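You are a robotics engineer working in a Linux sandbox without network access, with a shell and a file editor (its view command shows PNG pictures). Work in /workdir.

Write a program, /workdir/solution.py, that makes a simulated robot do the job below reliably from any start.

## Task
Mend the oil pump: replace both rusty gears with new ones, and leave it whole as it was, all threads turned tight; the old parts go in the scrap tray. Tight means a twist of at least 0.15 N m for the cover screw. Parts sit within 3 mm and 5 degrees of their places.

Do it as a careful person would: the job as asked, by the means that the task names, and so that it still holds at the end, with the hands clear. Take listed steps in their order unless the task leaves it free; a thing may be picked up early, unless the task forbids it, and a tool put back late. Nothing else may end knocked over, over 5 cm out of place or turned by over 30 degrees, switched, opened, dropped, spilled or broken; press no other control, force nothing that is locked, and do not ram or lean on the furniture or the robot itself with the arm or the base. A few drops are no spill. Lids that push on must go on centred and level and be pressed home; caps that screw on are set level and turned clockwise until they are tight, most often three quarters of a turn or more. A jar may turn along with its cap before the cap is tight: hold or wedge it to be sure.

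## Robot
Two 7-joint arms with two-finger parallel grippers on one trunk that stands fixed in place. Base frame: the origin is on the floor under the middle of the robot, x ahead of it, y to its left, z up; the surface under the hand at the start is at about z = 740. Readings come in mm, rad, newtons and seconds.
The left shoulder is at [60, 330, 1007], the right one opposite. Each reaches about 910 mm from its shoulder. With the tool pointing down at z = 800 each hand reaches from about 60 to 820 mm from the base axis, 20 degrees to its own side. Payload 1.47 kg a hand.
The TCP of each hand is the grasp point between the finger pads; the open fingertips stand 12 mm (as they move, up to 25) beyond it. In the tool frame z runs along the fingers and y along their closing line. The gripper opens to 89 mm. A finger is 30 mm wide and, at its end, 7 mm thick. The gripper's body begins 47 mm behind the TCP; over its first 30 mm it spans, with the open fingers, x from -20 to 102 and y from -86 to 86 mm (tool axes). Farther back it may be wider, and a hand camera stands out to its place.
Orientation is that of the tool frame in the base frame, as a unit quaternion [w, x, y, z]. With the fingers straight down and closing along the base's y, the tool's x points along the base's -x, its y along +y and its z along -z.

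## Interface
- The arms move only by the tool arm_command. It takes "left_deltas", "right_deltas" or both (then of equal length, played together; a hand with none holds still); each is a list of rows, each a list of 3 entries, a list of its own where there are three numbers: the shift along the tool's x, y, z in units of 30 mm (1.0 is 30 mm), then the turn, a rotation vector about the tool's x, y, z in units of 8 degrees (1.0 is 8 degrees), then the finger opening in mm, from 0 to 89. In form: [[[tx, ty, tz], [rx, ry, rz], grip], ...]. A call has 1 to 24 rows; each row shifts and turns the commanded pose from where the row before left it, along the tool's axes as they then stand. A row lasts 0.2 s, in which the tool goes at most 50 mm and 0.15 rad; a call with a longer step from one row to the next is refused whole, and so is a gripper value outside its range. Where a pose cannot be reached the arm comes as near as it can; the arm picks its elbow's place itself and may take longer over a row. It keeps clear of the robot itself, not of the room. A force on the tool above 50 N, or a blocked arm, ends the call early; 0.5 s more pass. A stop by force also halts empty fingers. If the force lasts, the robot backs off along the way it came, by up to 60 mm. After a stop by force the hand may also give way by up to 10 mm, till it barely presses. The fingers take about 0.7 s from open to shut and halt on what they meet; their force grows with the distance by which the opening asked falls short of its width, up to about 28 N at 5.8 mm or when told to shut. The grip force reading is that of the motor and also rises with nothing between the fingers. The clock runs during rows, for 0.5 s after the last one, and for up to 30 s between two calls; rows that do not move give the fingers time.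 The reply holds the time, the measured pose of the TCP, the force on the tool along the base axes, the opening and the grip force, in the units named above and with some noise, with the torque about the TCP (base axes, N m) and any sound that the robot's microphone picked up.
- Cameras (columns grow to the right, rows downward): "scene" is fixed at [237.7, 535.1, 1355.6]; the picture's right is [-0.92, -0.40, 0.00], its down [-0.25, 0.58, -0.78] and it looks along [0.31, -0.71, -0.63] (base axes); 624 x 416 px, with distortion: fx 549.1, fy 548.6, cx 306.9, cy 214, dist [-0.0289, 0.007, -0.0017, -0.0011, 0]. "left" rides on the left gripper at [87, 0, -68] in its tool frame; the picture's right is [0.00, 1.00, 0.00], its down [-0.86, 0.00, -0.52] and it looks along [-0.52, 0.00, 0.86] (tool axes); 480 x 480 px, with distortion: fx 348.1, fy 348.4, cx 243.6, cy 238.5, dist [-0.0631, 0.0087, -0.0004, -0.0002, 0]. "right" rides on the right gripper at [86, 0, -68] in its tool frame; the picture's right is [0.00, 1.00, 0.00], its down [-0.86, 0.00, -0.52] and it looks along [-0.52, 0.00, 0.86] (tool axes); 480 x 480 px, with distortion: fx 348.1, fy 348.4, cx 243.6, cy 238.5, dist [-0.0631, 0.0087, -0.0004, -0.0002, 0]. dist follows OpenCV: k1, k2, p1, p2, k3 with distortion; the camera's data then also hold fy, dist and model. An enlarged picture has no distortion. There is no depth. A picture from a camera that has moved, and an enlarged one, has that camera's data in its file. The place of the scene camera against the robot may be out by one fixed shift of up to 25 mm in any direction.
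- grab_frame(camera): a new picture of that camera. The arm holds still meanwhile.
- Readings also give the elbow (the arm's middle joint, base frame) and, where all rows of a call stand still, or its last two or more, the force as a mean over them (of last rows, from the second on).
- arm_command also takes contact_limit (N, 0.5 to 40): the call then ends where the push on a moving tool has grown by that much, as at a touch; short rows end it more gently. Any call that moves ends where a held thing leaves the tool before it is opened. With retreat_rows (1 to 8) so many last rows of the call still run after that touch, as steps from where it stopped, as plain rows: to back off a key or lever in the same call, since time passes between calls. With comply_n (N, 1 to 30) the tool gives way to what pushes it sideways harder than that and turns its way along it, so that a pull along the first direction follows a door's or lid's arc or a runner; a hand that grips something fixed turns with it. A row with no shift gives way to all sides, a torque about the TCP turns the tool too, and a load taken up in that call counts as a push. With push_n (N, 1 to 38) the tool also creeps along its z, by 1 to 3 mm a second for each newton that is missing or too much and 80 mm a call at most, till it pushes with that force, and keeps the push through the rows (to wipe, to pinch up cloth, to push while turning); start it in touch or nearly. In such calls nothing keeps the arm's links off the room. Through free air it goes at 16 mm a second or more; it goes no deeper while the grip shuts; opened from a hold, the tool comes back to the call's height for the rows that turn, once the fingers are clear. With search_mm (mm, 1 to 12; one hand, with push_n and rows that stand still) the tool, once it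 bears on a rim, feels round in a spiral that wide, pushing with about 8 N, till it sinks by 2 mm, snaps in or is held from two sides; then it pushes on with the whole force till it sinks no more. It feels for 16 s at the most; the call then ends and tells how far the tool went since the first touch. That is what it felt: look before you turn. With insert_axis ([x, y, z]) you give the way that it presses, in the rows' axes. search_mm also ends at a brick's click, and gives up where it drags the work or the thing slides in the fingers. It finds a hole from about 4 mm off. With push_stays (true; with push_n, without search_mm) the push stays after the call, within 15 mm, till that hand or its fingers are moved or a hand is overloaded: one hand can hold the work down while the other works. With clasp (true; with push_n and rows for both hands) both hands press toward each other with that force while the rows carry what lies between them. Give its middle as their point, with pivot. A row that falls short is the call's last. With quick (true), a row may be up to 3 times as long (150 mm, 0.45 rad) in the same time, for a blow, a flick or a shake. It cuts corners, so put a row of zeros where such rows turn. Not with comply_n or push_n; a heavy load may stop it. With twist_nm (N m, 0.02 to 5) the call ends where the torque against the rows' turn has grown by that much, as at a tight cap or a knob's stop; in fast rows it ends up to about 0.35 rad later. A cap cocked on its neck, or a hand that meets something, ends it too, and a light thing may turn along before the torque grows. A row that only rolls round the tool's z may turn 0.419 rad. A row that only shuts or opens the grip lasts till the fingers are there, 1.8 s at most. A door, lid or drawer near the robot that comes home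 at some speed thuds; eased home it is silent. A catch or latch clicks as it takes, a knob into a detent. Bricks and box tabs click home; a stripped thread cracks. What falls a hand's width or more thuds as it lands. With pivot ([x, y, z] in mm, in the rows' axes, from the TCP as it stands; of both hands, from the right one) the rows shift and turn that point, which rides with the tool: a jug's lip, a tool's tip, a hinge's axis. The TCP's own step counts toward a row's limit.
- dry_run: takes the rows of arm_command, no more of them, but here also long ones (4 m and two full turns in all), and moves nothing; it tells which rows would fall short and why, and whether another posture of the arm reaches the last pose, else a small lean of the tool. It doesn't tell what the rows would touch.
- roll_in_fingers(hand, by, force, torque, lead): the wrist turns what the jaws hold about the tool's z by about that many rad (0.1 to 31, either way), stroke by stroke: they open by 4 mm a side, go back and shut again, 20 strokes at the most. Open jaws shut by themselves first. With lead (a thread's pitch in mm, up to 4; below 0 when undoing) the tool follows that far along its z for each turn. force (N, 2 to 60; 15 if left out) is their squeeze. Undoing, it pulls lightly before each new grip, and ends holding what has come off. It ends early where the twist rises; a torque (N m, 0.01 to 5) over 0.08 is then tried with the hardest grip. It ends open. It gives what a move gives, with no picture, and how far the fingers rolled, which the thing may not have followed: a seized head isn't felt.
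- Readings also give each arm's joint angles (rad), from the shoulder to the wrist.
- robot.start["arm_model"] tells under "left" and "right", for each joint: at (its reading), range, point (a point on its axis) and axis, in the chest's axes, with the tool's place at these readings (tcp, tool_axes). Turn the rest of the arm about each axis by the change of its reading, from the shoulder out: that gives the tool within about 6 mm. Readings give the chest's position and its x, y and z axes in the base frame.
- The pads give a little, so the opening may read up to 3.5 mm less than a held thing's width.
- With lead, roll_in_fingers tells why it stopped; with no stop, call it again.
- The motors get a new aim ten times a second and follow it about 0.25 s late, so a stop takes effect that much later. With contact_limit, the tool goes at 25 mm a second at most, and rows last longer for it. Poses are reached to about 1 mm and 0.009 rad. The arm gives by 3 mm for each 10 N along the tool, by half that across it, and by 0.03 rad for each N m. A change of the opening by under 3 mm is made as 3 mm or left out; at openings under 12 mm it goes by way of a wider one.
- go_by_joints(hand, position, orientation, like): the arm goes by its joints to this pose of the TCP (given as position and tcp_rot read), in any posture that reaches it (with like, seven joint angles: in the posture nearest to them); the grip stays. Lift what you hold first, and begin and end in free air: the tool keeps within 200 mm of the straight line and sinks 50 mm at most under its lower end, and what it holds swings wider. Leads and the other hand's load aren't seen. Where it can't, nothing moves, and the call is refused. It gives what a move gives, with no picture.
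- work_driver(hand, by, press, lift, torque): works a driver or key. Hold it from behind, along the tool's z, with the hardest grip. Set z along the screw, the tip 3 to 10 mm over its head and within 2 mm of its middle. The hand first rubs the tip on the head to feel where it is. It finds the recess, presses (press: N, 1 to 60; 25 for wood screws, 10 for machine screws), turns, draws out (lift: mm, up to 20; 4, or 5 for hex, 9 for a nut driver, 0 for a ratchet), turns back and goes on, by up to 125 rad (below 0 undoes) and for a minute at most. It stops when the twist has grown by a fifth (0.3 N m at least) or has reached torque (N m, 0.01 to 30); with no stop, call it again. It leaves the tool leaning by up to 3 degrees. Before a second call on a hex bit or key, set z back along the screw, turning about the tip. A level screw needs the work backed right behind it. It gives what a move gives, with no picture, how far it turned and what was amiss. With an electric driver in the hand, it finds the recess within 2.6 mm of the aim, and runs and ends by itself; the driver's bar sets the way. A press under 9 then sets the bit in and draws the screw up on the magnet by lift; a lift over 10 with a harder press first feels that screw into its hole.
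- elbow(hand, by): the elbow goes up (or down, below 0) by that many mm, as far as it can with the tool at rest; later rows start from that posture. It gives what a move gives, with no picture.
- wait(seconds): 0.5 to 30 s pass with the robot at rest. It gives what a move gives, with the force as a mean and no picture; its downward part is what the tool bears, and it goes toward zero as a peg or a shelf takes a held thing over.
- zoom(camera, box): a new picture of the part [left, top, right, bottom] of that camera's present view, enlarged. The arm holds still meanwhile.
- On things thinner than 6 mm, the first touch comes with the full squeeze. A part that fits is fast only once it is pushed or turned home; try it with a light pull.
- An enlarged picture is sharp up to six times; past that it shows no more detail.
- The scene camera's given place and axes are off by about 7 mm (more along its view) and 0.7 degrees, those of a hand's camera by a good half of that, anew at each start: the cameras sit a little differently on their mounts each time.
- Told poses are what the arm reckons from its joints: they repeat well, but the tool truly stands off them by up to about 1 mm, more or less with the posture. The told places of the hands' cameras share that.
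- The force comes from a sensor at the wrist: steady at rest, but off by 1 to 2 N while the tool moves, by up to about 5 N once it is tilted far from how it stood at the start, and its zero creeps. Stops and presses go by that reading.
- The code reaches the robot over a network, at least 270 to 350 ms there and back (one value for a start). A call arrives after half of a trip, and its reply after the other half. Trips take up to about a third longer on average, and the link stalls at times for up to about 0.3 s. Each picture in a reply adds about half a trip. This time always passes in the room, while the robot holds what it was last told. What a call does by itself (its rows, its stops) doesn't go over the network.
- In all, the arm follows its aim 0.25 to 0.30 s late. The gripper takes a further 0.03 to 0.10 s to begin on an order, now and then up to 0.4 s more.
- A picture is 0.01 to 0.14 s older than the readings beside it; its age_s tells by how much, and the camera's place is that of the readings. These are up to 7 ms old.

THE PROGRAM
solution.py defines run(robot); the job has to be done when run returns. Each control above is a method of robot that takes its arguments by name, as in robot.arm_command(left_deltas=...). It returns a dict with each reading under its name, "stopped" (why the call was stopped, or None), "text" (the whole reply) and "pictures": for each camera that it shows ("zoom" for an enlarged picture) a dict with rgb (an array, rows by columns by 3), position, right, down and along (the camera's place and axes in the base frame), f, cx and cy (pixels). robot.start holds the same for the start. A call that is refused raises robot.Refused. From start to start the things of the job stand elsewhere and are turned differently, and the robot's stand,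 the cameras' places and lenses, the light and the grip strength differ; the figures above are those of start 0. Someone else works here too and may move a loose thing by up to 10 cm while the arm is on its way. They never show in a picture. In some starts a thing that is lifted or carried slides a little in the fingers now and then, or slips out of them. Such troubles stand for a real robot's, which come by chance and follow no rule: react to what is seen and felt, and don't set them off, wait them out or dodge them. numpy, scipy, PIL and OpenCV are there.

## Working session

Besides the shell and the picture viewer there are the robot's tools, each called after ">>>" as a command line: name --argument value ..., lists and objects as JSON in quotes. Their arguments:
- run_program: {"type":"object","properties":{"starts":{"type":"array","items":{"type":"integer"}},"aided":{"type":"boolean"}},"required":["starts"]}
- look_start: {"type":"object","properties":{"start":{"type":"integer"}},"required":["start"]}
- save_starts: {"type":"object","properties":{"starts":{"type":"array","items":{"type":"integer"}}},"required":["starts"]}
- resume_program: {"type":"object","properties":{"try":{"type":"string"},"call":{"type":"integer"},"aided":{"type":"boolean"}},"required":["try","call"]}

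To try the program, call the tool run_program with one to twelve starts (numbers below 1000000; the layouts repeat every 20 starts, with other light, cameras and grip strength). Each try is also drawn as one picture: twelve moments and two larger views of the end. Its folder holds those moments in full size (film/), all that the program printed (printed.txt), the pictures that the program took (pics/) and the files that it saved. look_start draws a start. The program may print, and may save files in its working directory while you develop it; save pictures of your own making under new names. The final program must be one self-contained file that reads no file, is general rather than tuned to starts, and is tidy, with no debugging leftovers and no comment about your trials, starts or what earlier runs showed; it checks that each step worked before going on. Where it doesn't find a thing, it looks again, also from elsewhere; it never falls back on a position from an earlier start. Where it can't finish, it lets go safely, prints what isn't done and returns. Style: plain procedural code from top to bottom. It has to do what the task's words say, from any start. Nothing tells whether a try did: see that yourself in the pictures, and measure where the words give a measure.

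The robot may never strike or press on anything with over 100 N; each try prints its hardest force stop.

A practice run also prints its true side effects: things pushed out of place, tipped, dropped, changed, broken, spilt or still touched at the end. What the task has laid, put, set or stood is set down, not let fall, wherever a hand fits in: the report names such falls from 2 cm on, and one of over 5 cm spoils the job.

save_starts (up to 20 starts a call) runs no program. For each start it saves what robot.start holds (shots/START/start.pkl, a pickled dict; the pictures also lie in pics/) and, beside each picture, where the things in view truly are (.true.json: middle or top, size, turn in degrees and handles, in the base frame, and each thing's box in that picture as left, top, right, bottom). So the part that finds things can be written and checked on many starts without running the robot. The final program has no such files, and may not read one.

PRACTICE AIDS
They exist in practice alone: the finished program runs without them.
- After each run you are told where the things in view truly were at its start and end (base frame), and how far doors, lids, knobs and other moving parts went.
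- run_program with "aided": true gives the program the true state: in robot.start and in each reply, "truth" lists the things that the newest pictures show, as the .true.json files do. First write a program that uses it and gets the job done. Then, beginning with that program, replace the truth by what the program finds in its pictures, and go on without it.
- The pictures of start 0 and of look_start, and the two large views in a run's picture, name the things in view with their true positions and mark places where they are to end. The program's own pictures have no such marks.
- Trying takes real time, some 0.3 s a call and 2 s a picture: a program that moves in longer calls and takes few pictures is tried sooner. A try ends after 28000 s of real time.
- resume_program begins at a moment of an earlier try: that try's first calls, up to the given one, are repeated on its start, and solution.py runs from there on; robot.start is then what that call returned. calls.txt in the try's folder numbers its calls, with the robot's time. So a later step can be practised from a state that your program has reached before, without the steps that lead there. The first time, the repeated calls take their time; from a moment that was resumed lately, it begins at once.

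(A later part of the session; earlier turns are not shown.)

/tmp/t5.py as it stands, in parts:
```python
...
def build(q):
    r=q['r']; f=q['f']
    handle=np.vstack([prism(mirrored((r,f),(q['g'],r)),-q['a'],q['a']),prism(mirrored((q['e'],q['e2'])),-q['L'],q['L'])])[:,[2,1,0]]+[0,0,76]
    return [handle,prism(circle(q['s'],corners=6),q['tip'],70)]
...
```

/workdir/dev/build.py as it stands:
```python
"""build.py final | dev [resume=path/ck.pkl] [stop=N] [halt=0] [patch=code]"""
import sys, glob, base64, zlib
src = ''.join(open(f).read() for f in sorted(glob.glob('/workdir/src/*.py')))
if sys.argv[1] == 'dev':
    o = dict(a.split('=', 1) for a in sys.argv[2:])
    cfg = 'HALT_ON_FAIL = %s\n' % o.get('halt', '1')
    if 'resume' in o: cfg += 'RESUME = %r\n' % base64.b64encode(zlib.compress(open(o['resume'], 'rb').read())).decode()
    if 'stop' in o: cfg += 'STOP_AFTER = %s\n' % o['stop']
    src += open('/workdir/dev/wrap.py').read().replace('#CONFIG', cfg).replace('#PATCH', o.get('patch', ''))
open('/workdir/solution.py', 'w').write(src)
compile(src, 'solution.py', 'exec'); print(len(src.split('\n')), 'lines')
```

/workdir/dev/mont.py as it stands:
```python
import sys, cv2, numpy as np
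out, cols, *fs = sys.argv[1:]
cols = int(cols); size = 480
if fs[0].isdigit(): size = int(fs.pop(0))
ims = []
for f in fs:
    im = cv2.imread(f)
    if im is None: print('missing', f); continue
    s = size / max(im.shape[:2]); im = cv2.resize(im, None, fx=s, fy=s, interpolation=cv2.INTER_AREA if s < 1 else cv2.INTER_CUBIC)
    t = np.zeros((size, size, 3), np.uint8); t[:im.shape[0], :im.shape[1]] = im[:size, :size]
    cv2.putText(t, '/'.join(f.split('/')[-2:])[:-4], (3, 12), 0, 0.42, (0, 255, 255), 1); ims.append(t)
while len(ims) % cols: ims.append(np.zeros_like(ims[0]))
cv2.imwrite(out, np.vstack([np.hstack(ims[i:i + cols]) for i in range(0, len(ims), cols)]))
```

```bash
cd /workdir
grep -v truth runs/017_start1/printed.txt | cut -c1-230 | head -90
```

```text
   0.0 #0 == step 0 find_pump () real 0
   0.0 #0    discover pump PUMP_SHUT pic [None, None] share 0.59 [601.9, 77.8, 737.0] yaw -89.9 tilt 0.0 n   1.7s
   0.0 #0 == step 1 calibrate (False,) real 2
  27.7 #14    camera_error  PUMP_SHUT pic [1, 2, 3, 4] share 0.77 [600.1, 80.6, 740.0] yaw -90.3 tilt 0.0 n [-1.78, 2.82, -0.38, 4.19, -3.15, 4.41, 0.11, -0.08, -0.05]  0.6s
  36.1 #20 == step 2 calibrate (True,) real 60
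  65.8 #34    camera_error  PUMP_SHUT pic [7, 8, 9, 10] share 0.75 [600.9, 80.3, 740.0] yaw -90.1 tilt 0.0 n [0.76, -0.23, 0.17, 0.81, 0.59, 4.58, 0.0, -0.05, 0.26]  0.7s
  74.3 #40 == step 3 find_things () real 121
  74.3 #40    discover tray TRAY pic [11, 12] share 0.73 [589.3, 286.6, 739.3] yaw -74.8 tilt 0.0 n   1.6s
  74.3 #40    discover gear block GEAR_BLOCK pic [5, 6] share 0.89 [590.2, -94.5, 738.7] yaw -90.2 tilt 0.0 n   1.1s
  74.3 #40    discover key block KEY_BLOCK pic [6] share 0.79 [452.5, -96.7, 737.1] yaw -96.2 tilt 0.0 n   0.8s
  74.3 #40    discover leaflet LEAFLET pic [5, 11, 12] share 0.80 [805.1, 74.0, 741.7] yaw -3.1 tilt 0.0 n   3.5s
  74.3 #40    match_key  KEY pic [6] share 0.78 [451.9, -97.2, 745.3] yaw -96.2 tilt 0.0 n   0.2s
  74.3 #40 == step 4 find_new_gear ('new gear 1',) real 128
  94.5 #47    match_gear  GEAR pic [13, 14] share 0.79 [698.4, -69.4, 764.3] yaw 35.4 tilt 0.2 n  [(0, 0.79), (45, 0.37), (88, 0.32), (124, 0.31), (180, 0.7), (91, 0.24)] 2.2s
  94.5 #47 == step 5 find_new_gear ('new gear 2',) real 161
 107.6 #53    match_gear  GEAR pic [15, 16] share 0.79 [516.0, 70.7, 765.0] yaw 42.5 tilt 0.2 n  [(0, 0.79), (45, 0.4), (87, 0.31), (125, 0.35), (180, 0.69), (90, 0.31)] 2.3s
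 107.6 #53 == step 6 stand_new_gear ('new gear 1',) real 185
 115.1 #56    measure_loose new gear 1 GEAR pic [17] share 0.10 [698.3, -65.3, 764.4] yaw 39.5 tilt 0.0 n   0.1s
Setback: the new gear 1 is no longer where it was.
 141.4 #69    match_gear  GEAR pic [20, 21] share 0.80 [697.9, 17.4, 757.3] yaw -2.4 tilt 89.8 n  [(2, 0.33), (44, 0.3), (90, 0.8), (125, 0.29), (178, 0.32), (90, 0.49)] 2.0s
 154.5 #73    measure_loose new gear 1 GEAR pic [22] share 0.76 [697.5, 17.2, 756.8] yaw -1.2 tilt 90.3 n   0.1s
 162.3 #76    take new gear 1 by right opening 56 w 35.5 lean 24 hold [-1.9  0.  16. ]
 168.7 #79    measure_hold  GEAR pic [23] share 0.83 [444.2, 152.1, 792.9] yaw -35.8 tilt 44.7 n [0.08, 0.12, 0.35, 0.25, 0.38, 0.15]  0.1s
 175.4 #82    rest_on at [440. 159. 776.] dz -0.4 lean 22
 185.8 #88    match_gear  GEAR pic [24, 25] share 0.79 [444.3, 153.7, 760.8] yaw -35.8 tilt 44.1 n  [(1, 0.35), (44, 0.79), (90, 0.35), (131, 0.55), (180, 0.32), (89, 0.32)] 1.6s
 195.0 #91    measure_loose new gear 1 GEAR pic [26] share 0.89 [443.9, 153.6, 761.2] yaw -35.7 tilt 44.3 n   0.1s
 201.8 #94    take new gear 1 by right opening 56 w 35.5 lean 0 hold [ 1.4 -0.  16.1]
 206.5 #97    measure_hold  GEAR pic [27] share 0.89 [425.6, 225.3, 795.4] yaw -12.4 tilt 0.2 n [-0.13, 0.1, 0.27, -0.29, 0.09, 0.1]  0.1s
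 211.9 #100    rest_on at [415. 231. 775.] dz -0.3 lean 44
 222.2 #106    match_gear  GEAR pic [28, 29] share 0.81 [426.2, 224.7, 764.5] yaw 23.3 tilt 0.1 n  [(0, 0.81), (46, 0.28), (91, 0.28), (125, 0.3), (179, 0.48), (92, 0.26)] 1.7s
 222.2 #106 == step 7 stand_new_gear ('new gear 2',) real 370
 222.2 #106 == step 8 take_key () real 371
 235.2 #110    measure_loose key KEY pic [30] share 0.90 [453.2, -97.6, 745.6] yaw -96.1 tilt 0.0 n   0.0s
 242.4 #113    take key by left opening 40 w 15.6 lean 0 hold [ 0.7 -0.  69. ]
 242.4 #113 == step 9 undo_screw (-1,) real 398
 247.5 #117    measure_hold  KEY pic [31, 32] share 0.86 [603.3, 124.8, 844.3] yaw -119.9 tilt 0.6 n [-0.95, -0.69, 0.08, 0.33, -0.67, 0.12]  0.1s
 247.5 #117    measure_pump  PUMP_COVERED pic [31] share 0.79 [601.1, 80.6, 739.7] yaw -90.1 tilt 0.0 n   0.1s
 254.2 #120    press_home key calls 3 off [ 0.  -0.3  1.4] lean 0.0 F [0.3 0.2 0.6]
 254.2 #120    enter_socket  HEAD pic [32] share 0.82 [600.3, 124.0, 829.0] yaw 0.0 tilt 0.0 n   23.6s
 264.0 #123    next_bite z 894.7 F [0.1 0.1 0.7]
 273.9 #126    next_bite z 894.7 F [0.2 0.4 0.7]
 283.4 #129    next_bite z 897.3 F [0.3 0.  0.7]
 293.4 #132    next_bite z 897.3 F [0.3 0.1 0.6]
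 303.3 #135    next_bite z 897.4 F [0.4 0.1 0.3]
 304.6 #136 == step 10 undo_screw (1,) real 526
 309.0 #140    measure_hold  KEY pic [33, 34] share 0.79 [600.9, 36.9, 841.3] yaw -120.1 tilt 0.4 n [-0.11, 0.58, 2.8, -0.47, -0.07, 0.11]  0.1s
 309.0 #140    measure_pump  PUMP_COVERED pic [33] share 0.71 [601.0, 80.9, 739.5] yaw -90.0 tilt 0.0 n   0.1s
 315.6 #143    press_home key calls 3 off [ 0.5  0.5 -1.1] lean 0.0 F [-1.   1.1  4.9]
 315.6 #143    enter_socket  HEAD pic [34] share 0.75 [600.7, 36.1, 826.6] yaw -0.0 tilt 0.0 n   18.4s
Setback: the key did not go back into the screw.
 328.9 #151    measure_hold  KEY pic [35, 36] share 0.82 [601.2, 36.9, 844.1] yaw -178.2 tilt 0.3 n [-0.05, 0.09, -0.11, -0.03, 0.46, -0.13]  0.1s
 328.9 #151    measure_pump  PUMP_COVERED pic [35] share 0.75 [601.1, 80.7, 739.6] yaw -90.1 tilt 0.0 n   0.0s
 335.7 #154    press_home key calls 3 off [1.3 0.2 0.4] lean 0.0 F [ 2.7  0.4 -1.5]
 335.7 #154    enter_socket  HEAD pic [36] share 0.83 [599.8, 36.2, 829.3] yaw 0.0 tilt 0.0 n   19.6s
 345.6 #157    next_bite z 898.1 F [ 0.2 -0.1  0.6]
 355.7 #160    next_bite z 898.1 F [0.1 0.1 0.5]
 365.5 #163    next_bite z 898.1 F [0.5 0.  0.7]
 375.1 #166    next_bite z 901.2 F [ 0.1 -0.2  0.6]
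 385.1 #169    next_bite z 901.3 F [0.1 0.  0.4]
 395.1 #172    next_bite z 901.1 F [0.3 0.2 0.5]
 396.4 #173 == step 11 stow_key () real 708
 401.9 #176    measure_hold  KEY pic [37] share 0.84 [451.8, -96.8, 792.7] yaw -96.7 tilt 0.5 n [0.24, -0.11, 3.22, 0.01, 0.24, 0.11]  0.0s
 401.9 #176    measure_loose key block KEY_BLOCK pic [37] share 0.80 [453.6, -97.1, 739.2] yaw -96.1 tilt 0.0 n   0.0s
 410.8 #179    press_home key calls 3 off [ 0.4  0.1 -0.3] lean 0.2 F [0.3 0.2 0.3]
 412.1 #180 == step 12 lay_aside ('cover',) real 736
 416.7 #183    measure_pump  PUMP_COVERED pic [38] share 0.72 [601.0, 80.9, 739.9] yaw -90.0 tilt 0.0 n   0.1s
Setback: could not take the cover: it did not come up.
 429.3 #192    measure_pump  PUMP_COVERED pic [39] share 0.72 [601.1, 80.5, 739.9] yaw -90.0 tilt 0.0 n   0.1s
Setback: could not take the cover: it did not come up.
 442.3 #201    measure_pump  PUMP_COVERED pic [40] share 0.72 [601.0, 80.9, 739.9] yaw -90.0 tilt 0.0 n   0.0s
Setback: could not take the cover: it did not come up.
 455.2 #210    measure_pump  PUMP_COVERED pic [41] share 0.74 [601.0, 80.8, 739.9] yaw -90.0 tilt 0.0 n   0.0s
Setback: could not take the cover: it did not come up.
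 468.3 #219    measure_pump  PUMP_COVERED pic [42] share 0.73 [601.1, 80.7, 739.9] yaw -90.0 tilt 0.0 n   0.0s
Setback: could not take the cover: it did not come up.
 480.8 #228    measure_pump  PUMP_COVERED pic [43] share 0.73 [601.1, 80.5, 739.8] yaw -90.0 tilt 0.0 n   0.1s
Setback: could not take the cover: it did not come up.
 493.7 #237    measure_pump  PUMP_COVERED pic [44] share 0.72 [600.9, 81.0, 739.9] yaw -90.0 tilt 0.0 n   0.1s
Setback: could not take the cover: it did not come up.
HALT
 504.0 #243 END real 1033
```

```bash
cd /workdir && R=runs/017_start1; ls $R/f03[1-6]*; python3 dev/mont.py v/a.png 3 600 $R/f031_KEY* $R/f032_KEY* $R/f032_HEAD* $R/f031_PUMP* $R/f034_HEAD* $R/f034_KEY*; sed -n '/#11[4-9]\|#12[0-9]\|#14[0-6]/p' $R/moves.txt | cut -c1-260
```

```text
runs/017_start1/f031_KEY_85.jpg
runs/017_start1/f031_PUMP_COVERED_78.jpg
runs/017_start1/f032_HEAD_82.jpg
runs/017_start1/f032_KEY_85.jpg
runs/017_start1/f033_KEY_78.jpg
runs/017_start1/f033_PUMP_COVERED_71.jpg
runs/017_start1/f034_HEAD_75.jpg
runs/017_start1/f034_KEY_78.jpg
runs/017_start1/f035_KEY_81.jpg
runs/017_start1/f035_PUMP_COVERED_75.jpg
runs/017_start1/f036_HEAD_83.jpg
runs/017_start1/f036_KEY_81.jpg
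 246.2 #114 left arm_ rows 13  p [602.7, 125.3, 913.7] roll 80.8 lean 0.2 F [-0.2, 0.1, 0.0] T [-0.01, -0.02, 0.01] w 15.6 gf 28 |  | 
 247.5 #115 left wait rows 0 {'seconds': 0.5} p [602.5, 125.2, 913.4] roll 80.8 lean 0.1 F [0.0, 0.2, -0.1] T [-0.03, 0.0, 0.01] w 15.6 gf 28 |  | 
 249.8 #118 left arm_ rows 1  p [599.8, 124.1, 910.0] roll 81.0 lean 0.2 F [0.2, -0.1, 0.1] T [0.01, 0.04, 0.01] w 15.6 gf 28 |  | 
 251.1 #119 left wait rows 0 {'seconds': 0.5} p [599.7, 124.3, 909.9] roll 81.0 lean 0.1 F [0.2, 0.0, 0.2] T [-0.01, 0.03, 0.0] w 15.6 gf 27 |  | 
 254.2 #120 left arm_ rows 10 {'contact_limit': 5} p [599.6, 123.9, 894.6] roll 81.2 lean 0.3 F [0.3, 0.2, 0.6] T [-0.03, 0.04, 0.01] w 15.6 gf 28 | stopped in row 10 (left hand): the force on the tool changed by as much as was asked; the commanded pose now l 
 257.6 #121 left arm_ rows 12 {'twist_nm': 1.5} p [599.3, 124.3, 895.5] roll 331.7 lean 0.4 F [0.4, -0.2, -0.2] T [0.02, 0.06, 0.01] w 15.6 gf 28 |  | 
 261.8 #122 left arm_ rows 16  p [599.0, 124.2, 903.1] roll 29.8 lean 0.5 F [0.4, 0.1, -0.5] T [0.0, 0.07, 0.01] w 15.6 gf 28 |  | 
 264.0 #123 left arm_ rows 5 {'contact_limit': 4} p [599.6, 124.0, 894.7] roll 29.9 lean 0.5 F [0.1, 0.1, 0.7] T [0.0, 0.03, 0.01] w 15.6 gf 28 | stopped in row 5 (left hand): the force on the tool changed by as much as was asked; the commanded pose now li | 
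 267.7 #124 left arm_ rows 14 {'twist_nm': 1.5} p [599.1, 124.5, 895.5] roll 331.7 lean 0.3 F [0.0, 0.3, -0.2] T [-0.03, 0.01, 0.01] w 15.6 gf 28 |  | 
 271.8 #125 left arm_ rows 16  p [599.4, 124.5, 902.6] roll 29.8 lean 0.4 F [0.4, 0.4, -0.1] T [-0.06, 0.06, 0.01] w 15.6 gf 27 |  | 
 273.9 #126 left arm_ rows 5 {'contact_limit': 4} p [600.0, 123.7, 894.7] roll 29.6 lean 0.3 F [0.2, 0.4, 0.7] T [-0.05, 0.02, 0.01] w 15.6 gf 28 | stopped in row 5 (left hand): the force on the tool changed by as much as was asked; the commanded pose now li |
 277.6 #127 left arm_ rows 14 {'twist_nm': 1.5} p [599.1, 123.4, 895.6] roll 332.0 lean 0.3 F [0.1, -0.1, -0.2] T [0.0, 0.02, 0.01] w 15.6 gf 28 |  | 
 281.7 #128 left arm_ rows 16  p [599.4, 124.5, 902.7] roll 30.2 lean 0.5 F [0.3, 0.1, -0.4] T [-0.02, 0.05, 0.01] w 15.6 gf 28 |  | 
 283.4 #129 left arm_ rows 5 {'contact_limit': 4} p [599.3, 123.9, 897.3] roll 30.5 lean 0.4 F [0.3, 0.0, 0.7] T [-0.03, 0.0, 0.01] w 15.6 gf 28 | stopped in row 5 (left hand): the force on the tool changed by as much as was asked; the commanded pose now li | 
 311.4 #141 left arm_ rows 1  p [600.6, 35.0, 910.9] roll 88.7 lean 0.1 F [0.2, -0.1, 0.1] T [0.01, 0.04, 0.01] w 15.6 gf 28 |  | 
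 312.7 #142 left wait rows 0 {'seconds': 0.5} p [600.5, 35.2, 910.8] roll 88.7 lean 0.1 F [0.2, 0.1, -0.1] T [-0.02, 0.03, 0.01] w 15.6 gf 28 |  | 
 315.6 #143 left arm_ rows 10 {'contact_limit': 5} p [600.9, 36.4, 892.5] roll 88.6 lean 0.1 F [-1.0, 1.1, 4.9] T [0.06, 0.13, 0.0] w 15.6 gf 28 |  | 
 318.9 #144 left arm_ rows 12 {'twist_nm': 1.5} p [601.1, 35.5, 893.7] roll 332.4 lean 0.1 F [0.4, -1.4, 3.7] T [-0.14, 0.05, -0.01] w 15.6 gf 27 |  | 
 322.9 #145 left arm_ rows 16  p [600.9, 36.5, 899.3] roll 30.3 lean 0.3 F [-0.1, 0.1, -0.1] T [-0.01, -0.01, 0.01] w 15.6 gf 28 |  | 
 324.5 #146 left arm_ rows 5 {'contact_limit': 4} p [601.0, 36.4, 896.6] roll 29.9 lean 0.3 F [0.4, 0.2, -0.1] T [-0.04, 0.03, 0.0] w 15.6 gf 28 | stopped in row 4 (left hand): the force on the tool changed by as much as was asked; the commanded pose now li | 
```

View /workdir/v/a.png

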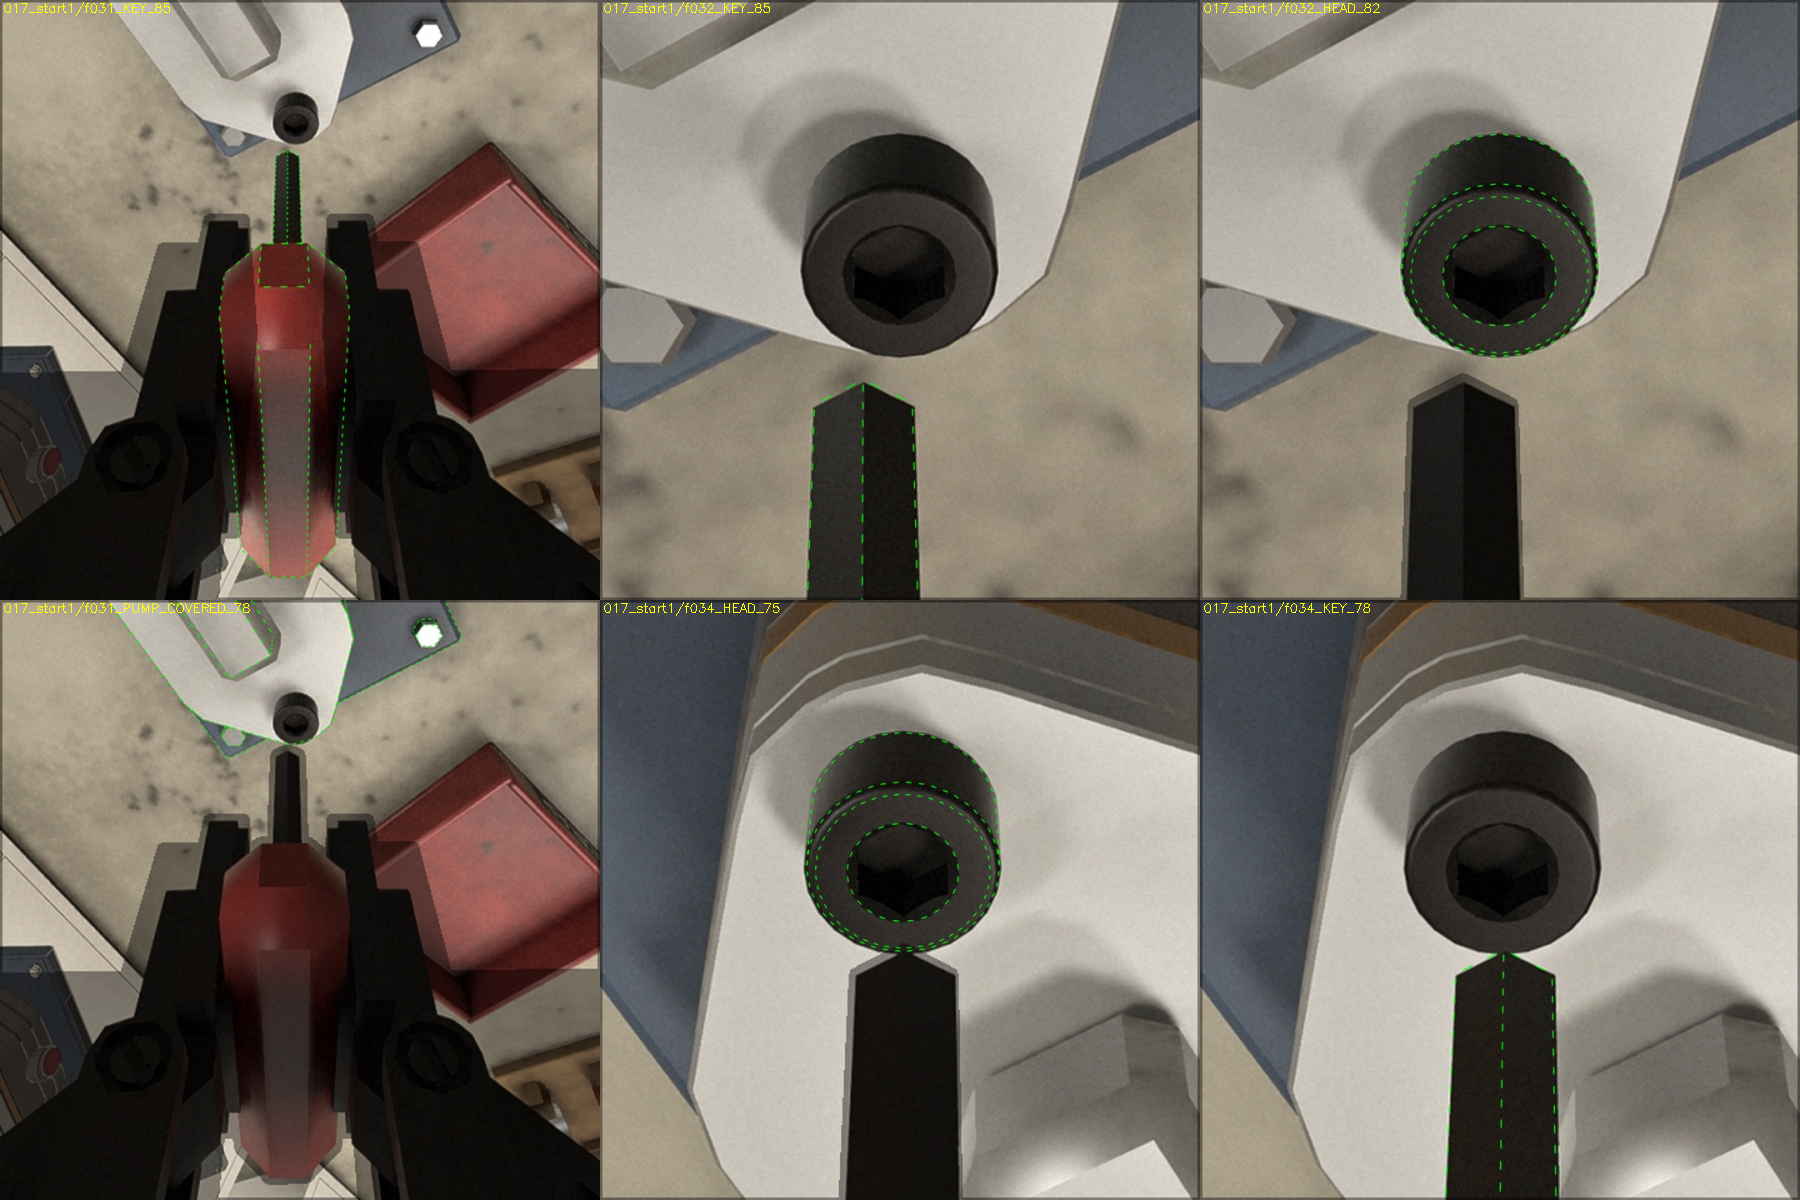

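```bash
cd /workdir && wc -l src/*.py dev/*.py
```

```text
   161 src/a_geometry.py
   152 src/b_seeing.py
    81 src/c_models.py
    94 src/d_finding.py
   245 src/e_motion.py
   299 src/f_handling.py
   357 src/g_job.py
    11 dev/build.py
    19 dev/e1.py
    30 dev/e10.py
    22 dev/e11.py
    28 dev/e12.py
    84 dev/e13.py
    37 dev/e14.py
    17 dev/e2.py
    17 dev/e3.py
    16 dev/e4.py
    21 dev/e5.py
    16 dev/e6.py
    16 dev/e7.py
     5 dev/e8.py
    16 dev/e9.py
    14 dev/lay.py
   130 dev/lib0.py
    13 dev/mont.py
    72 dev/stub.py
    96 dev/vz.py
   161 dev/wrap.py
  2230 total
```

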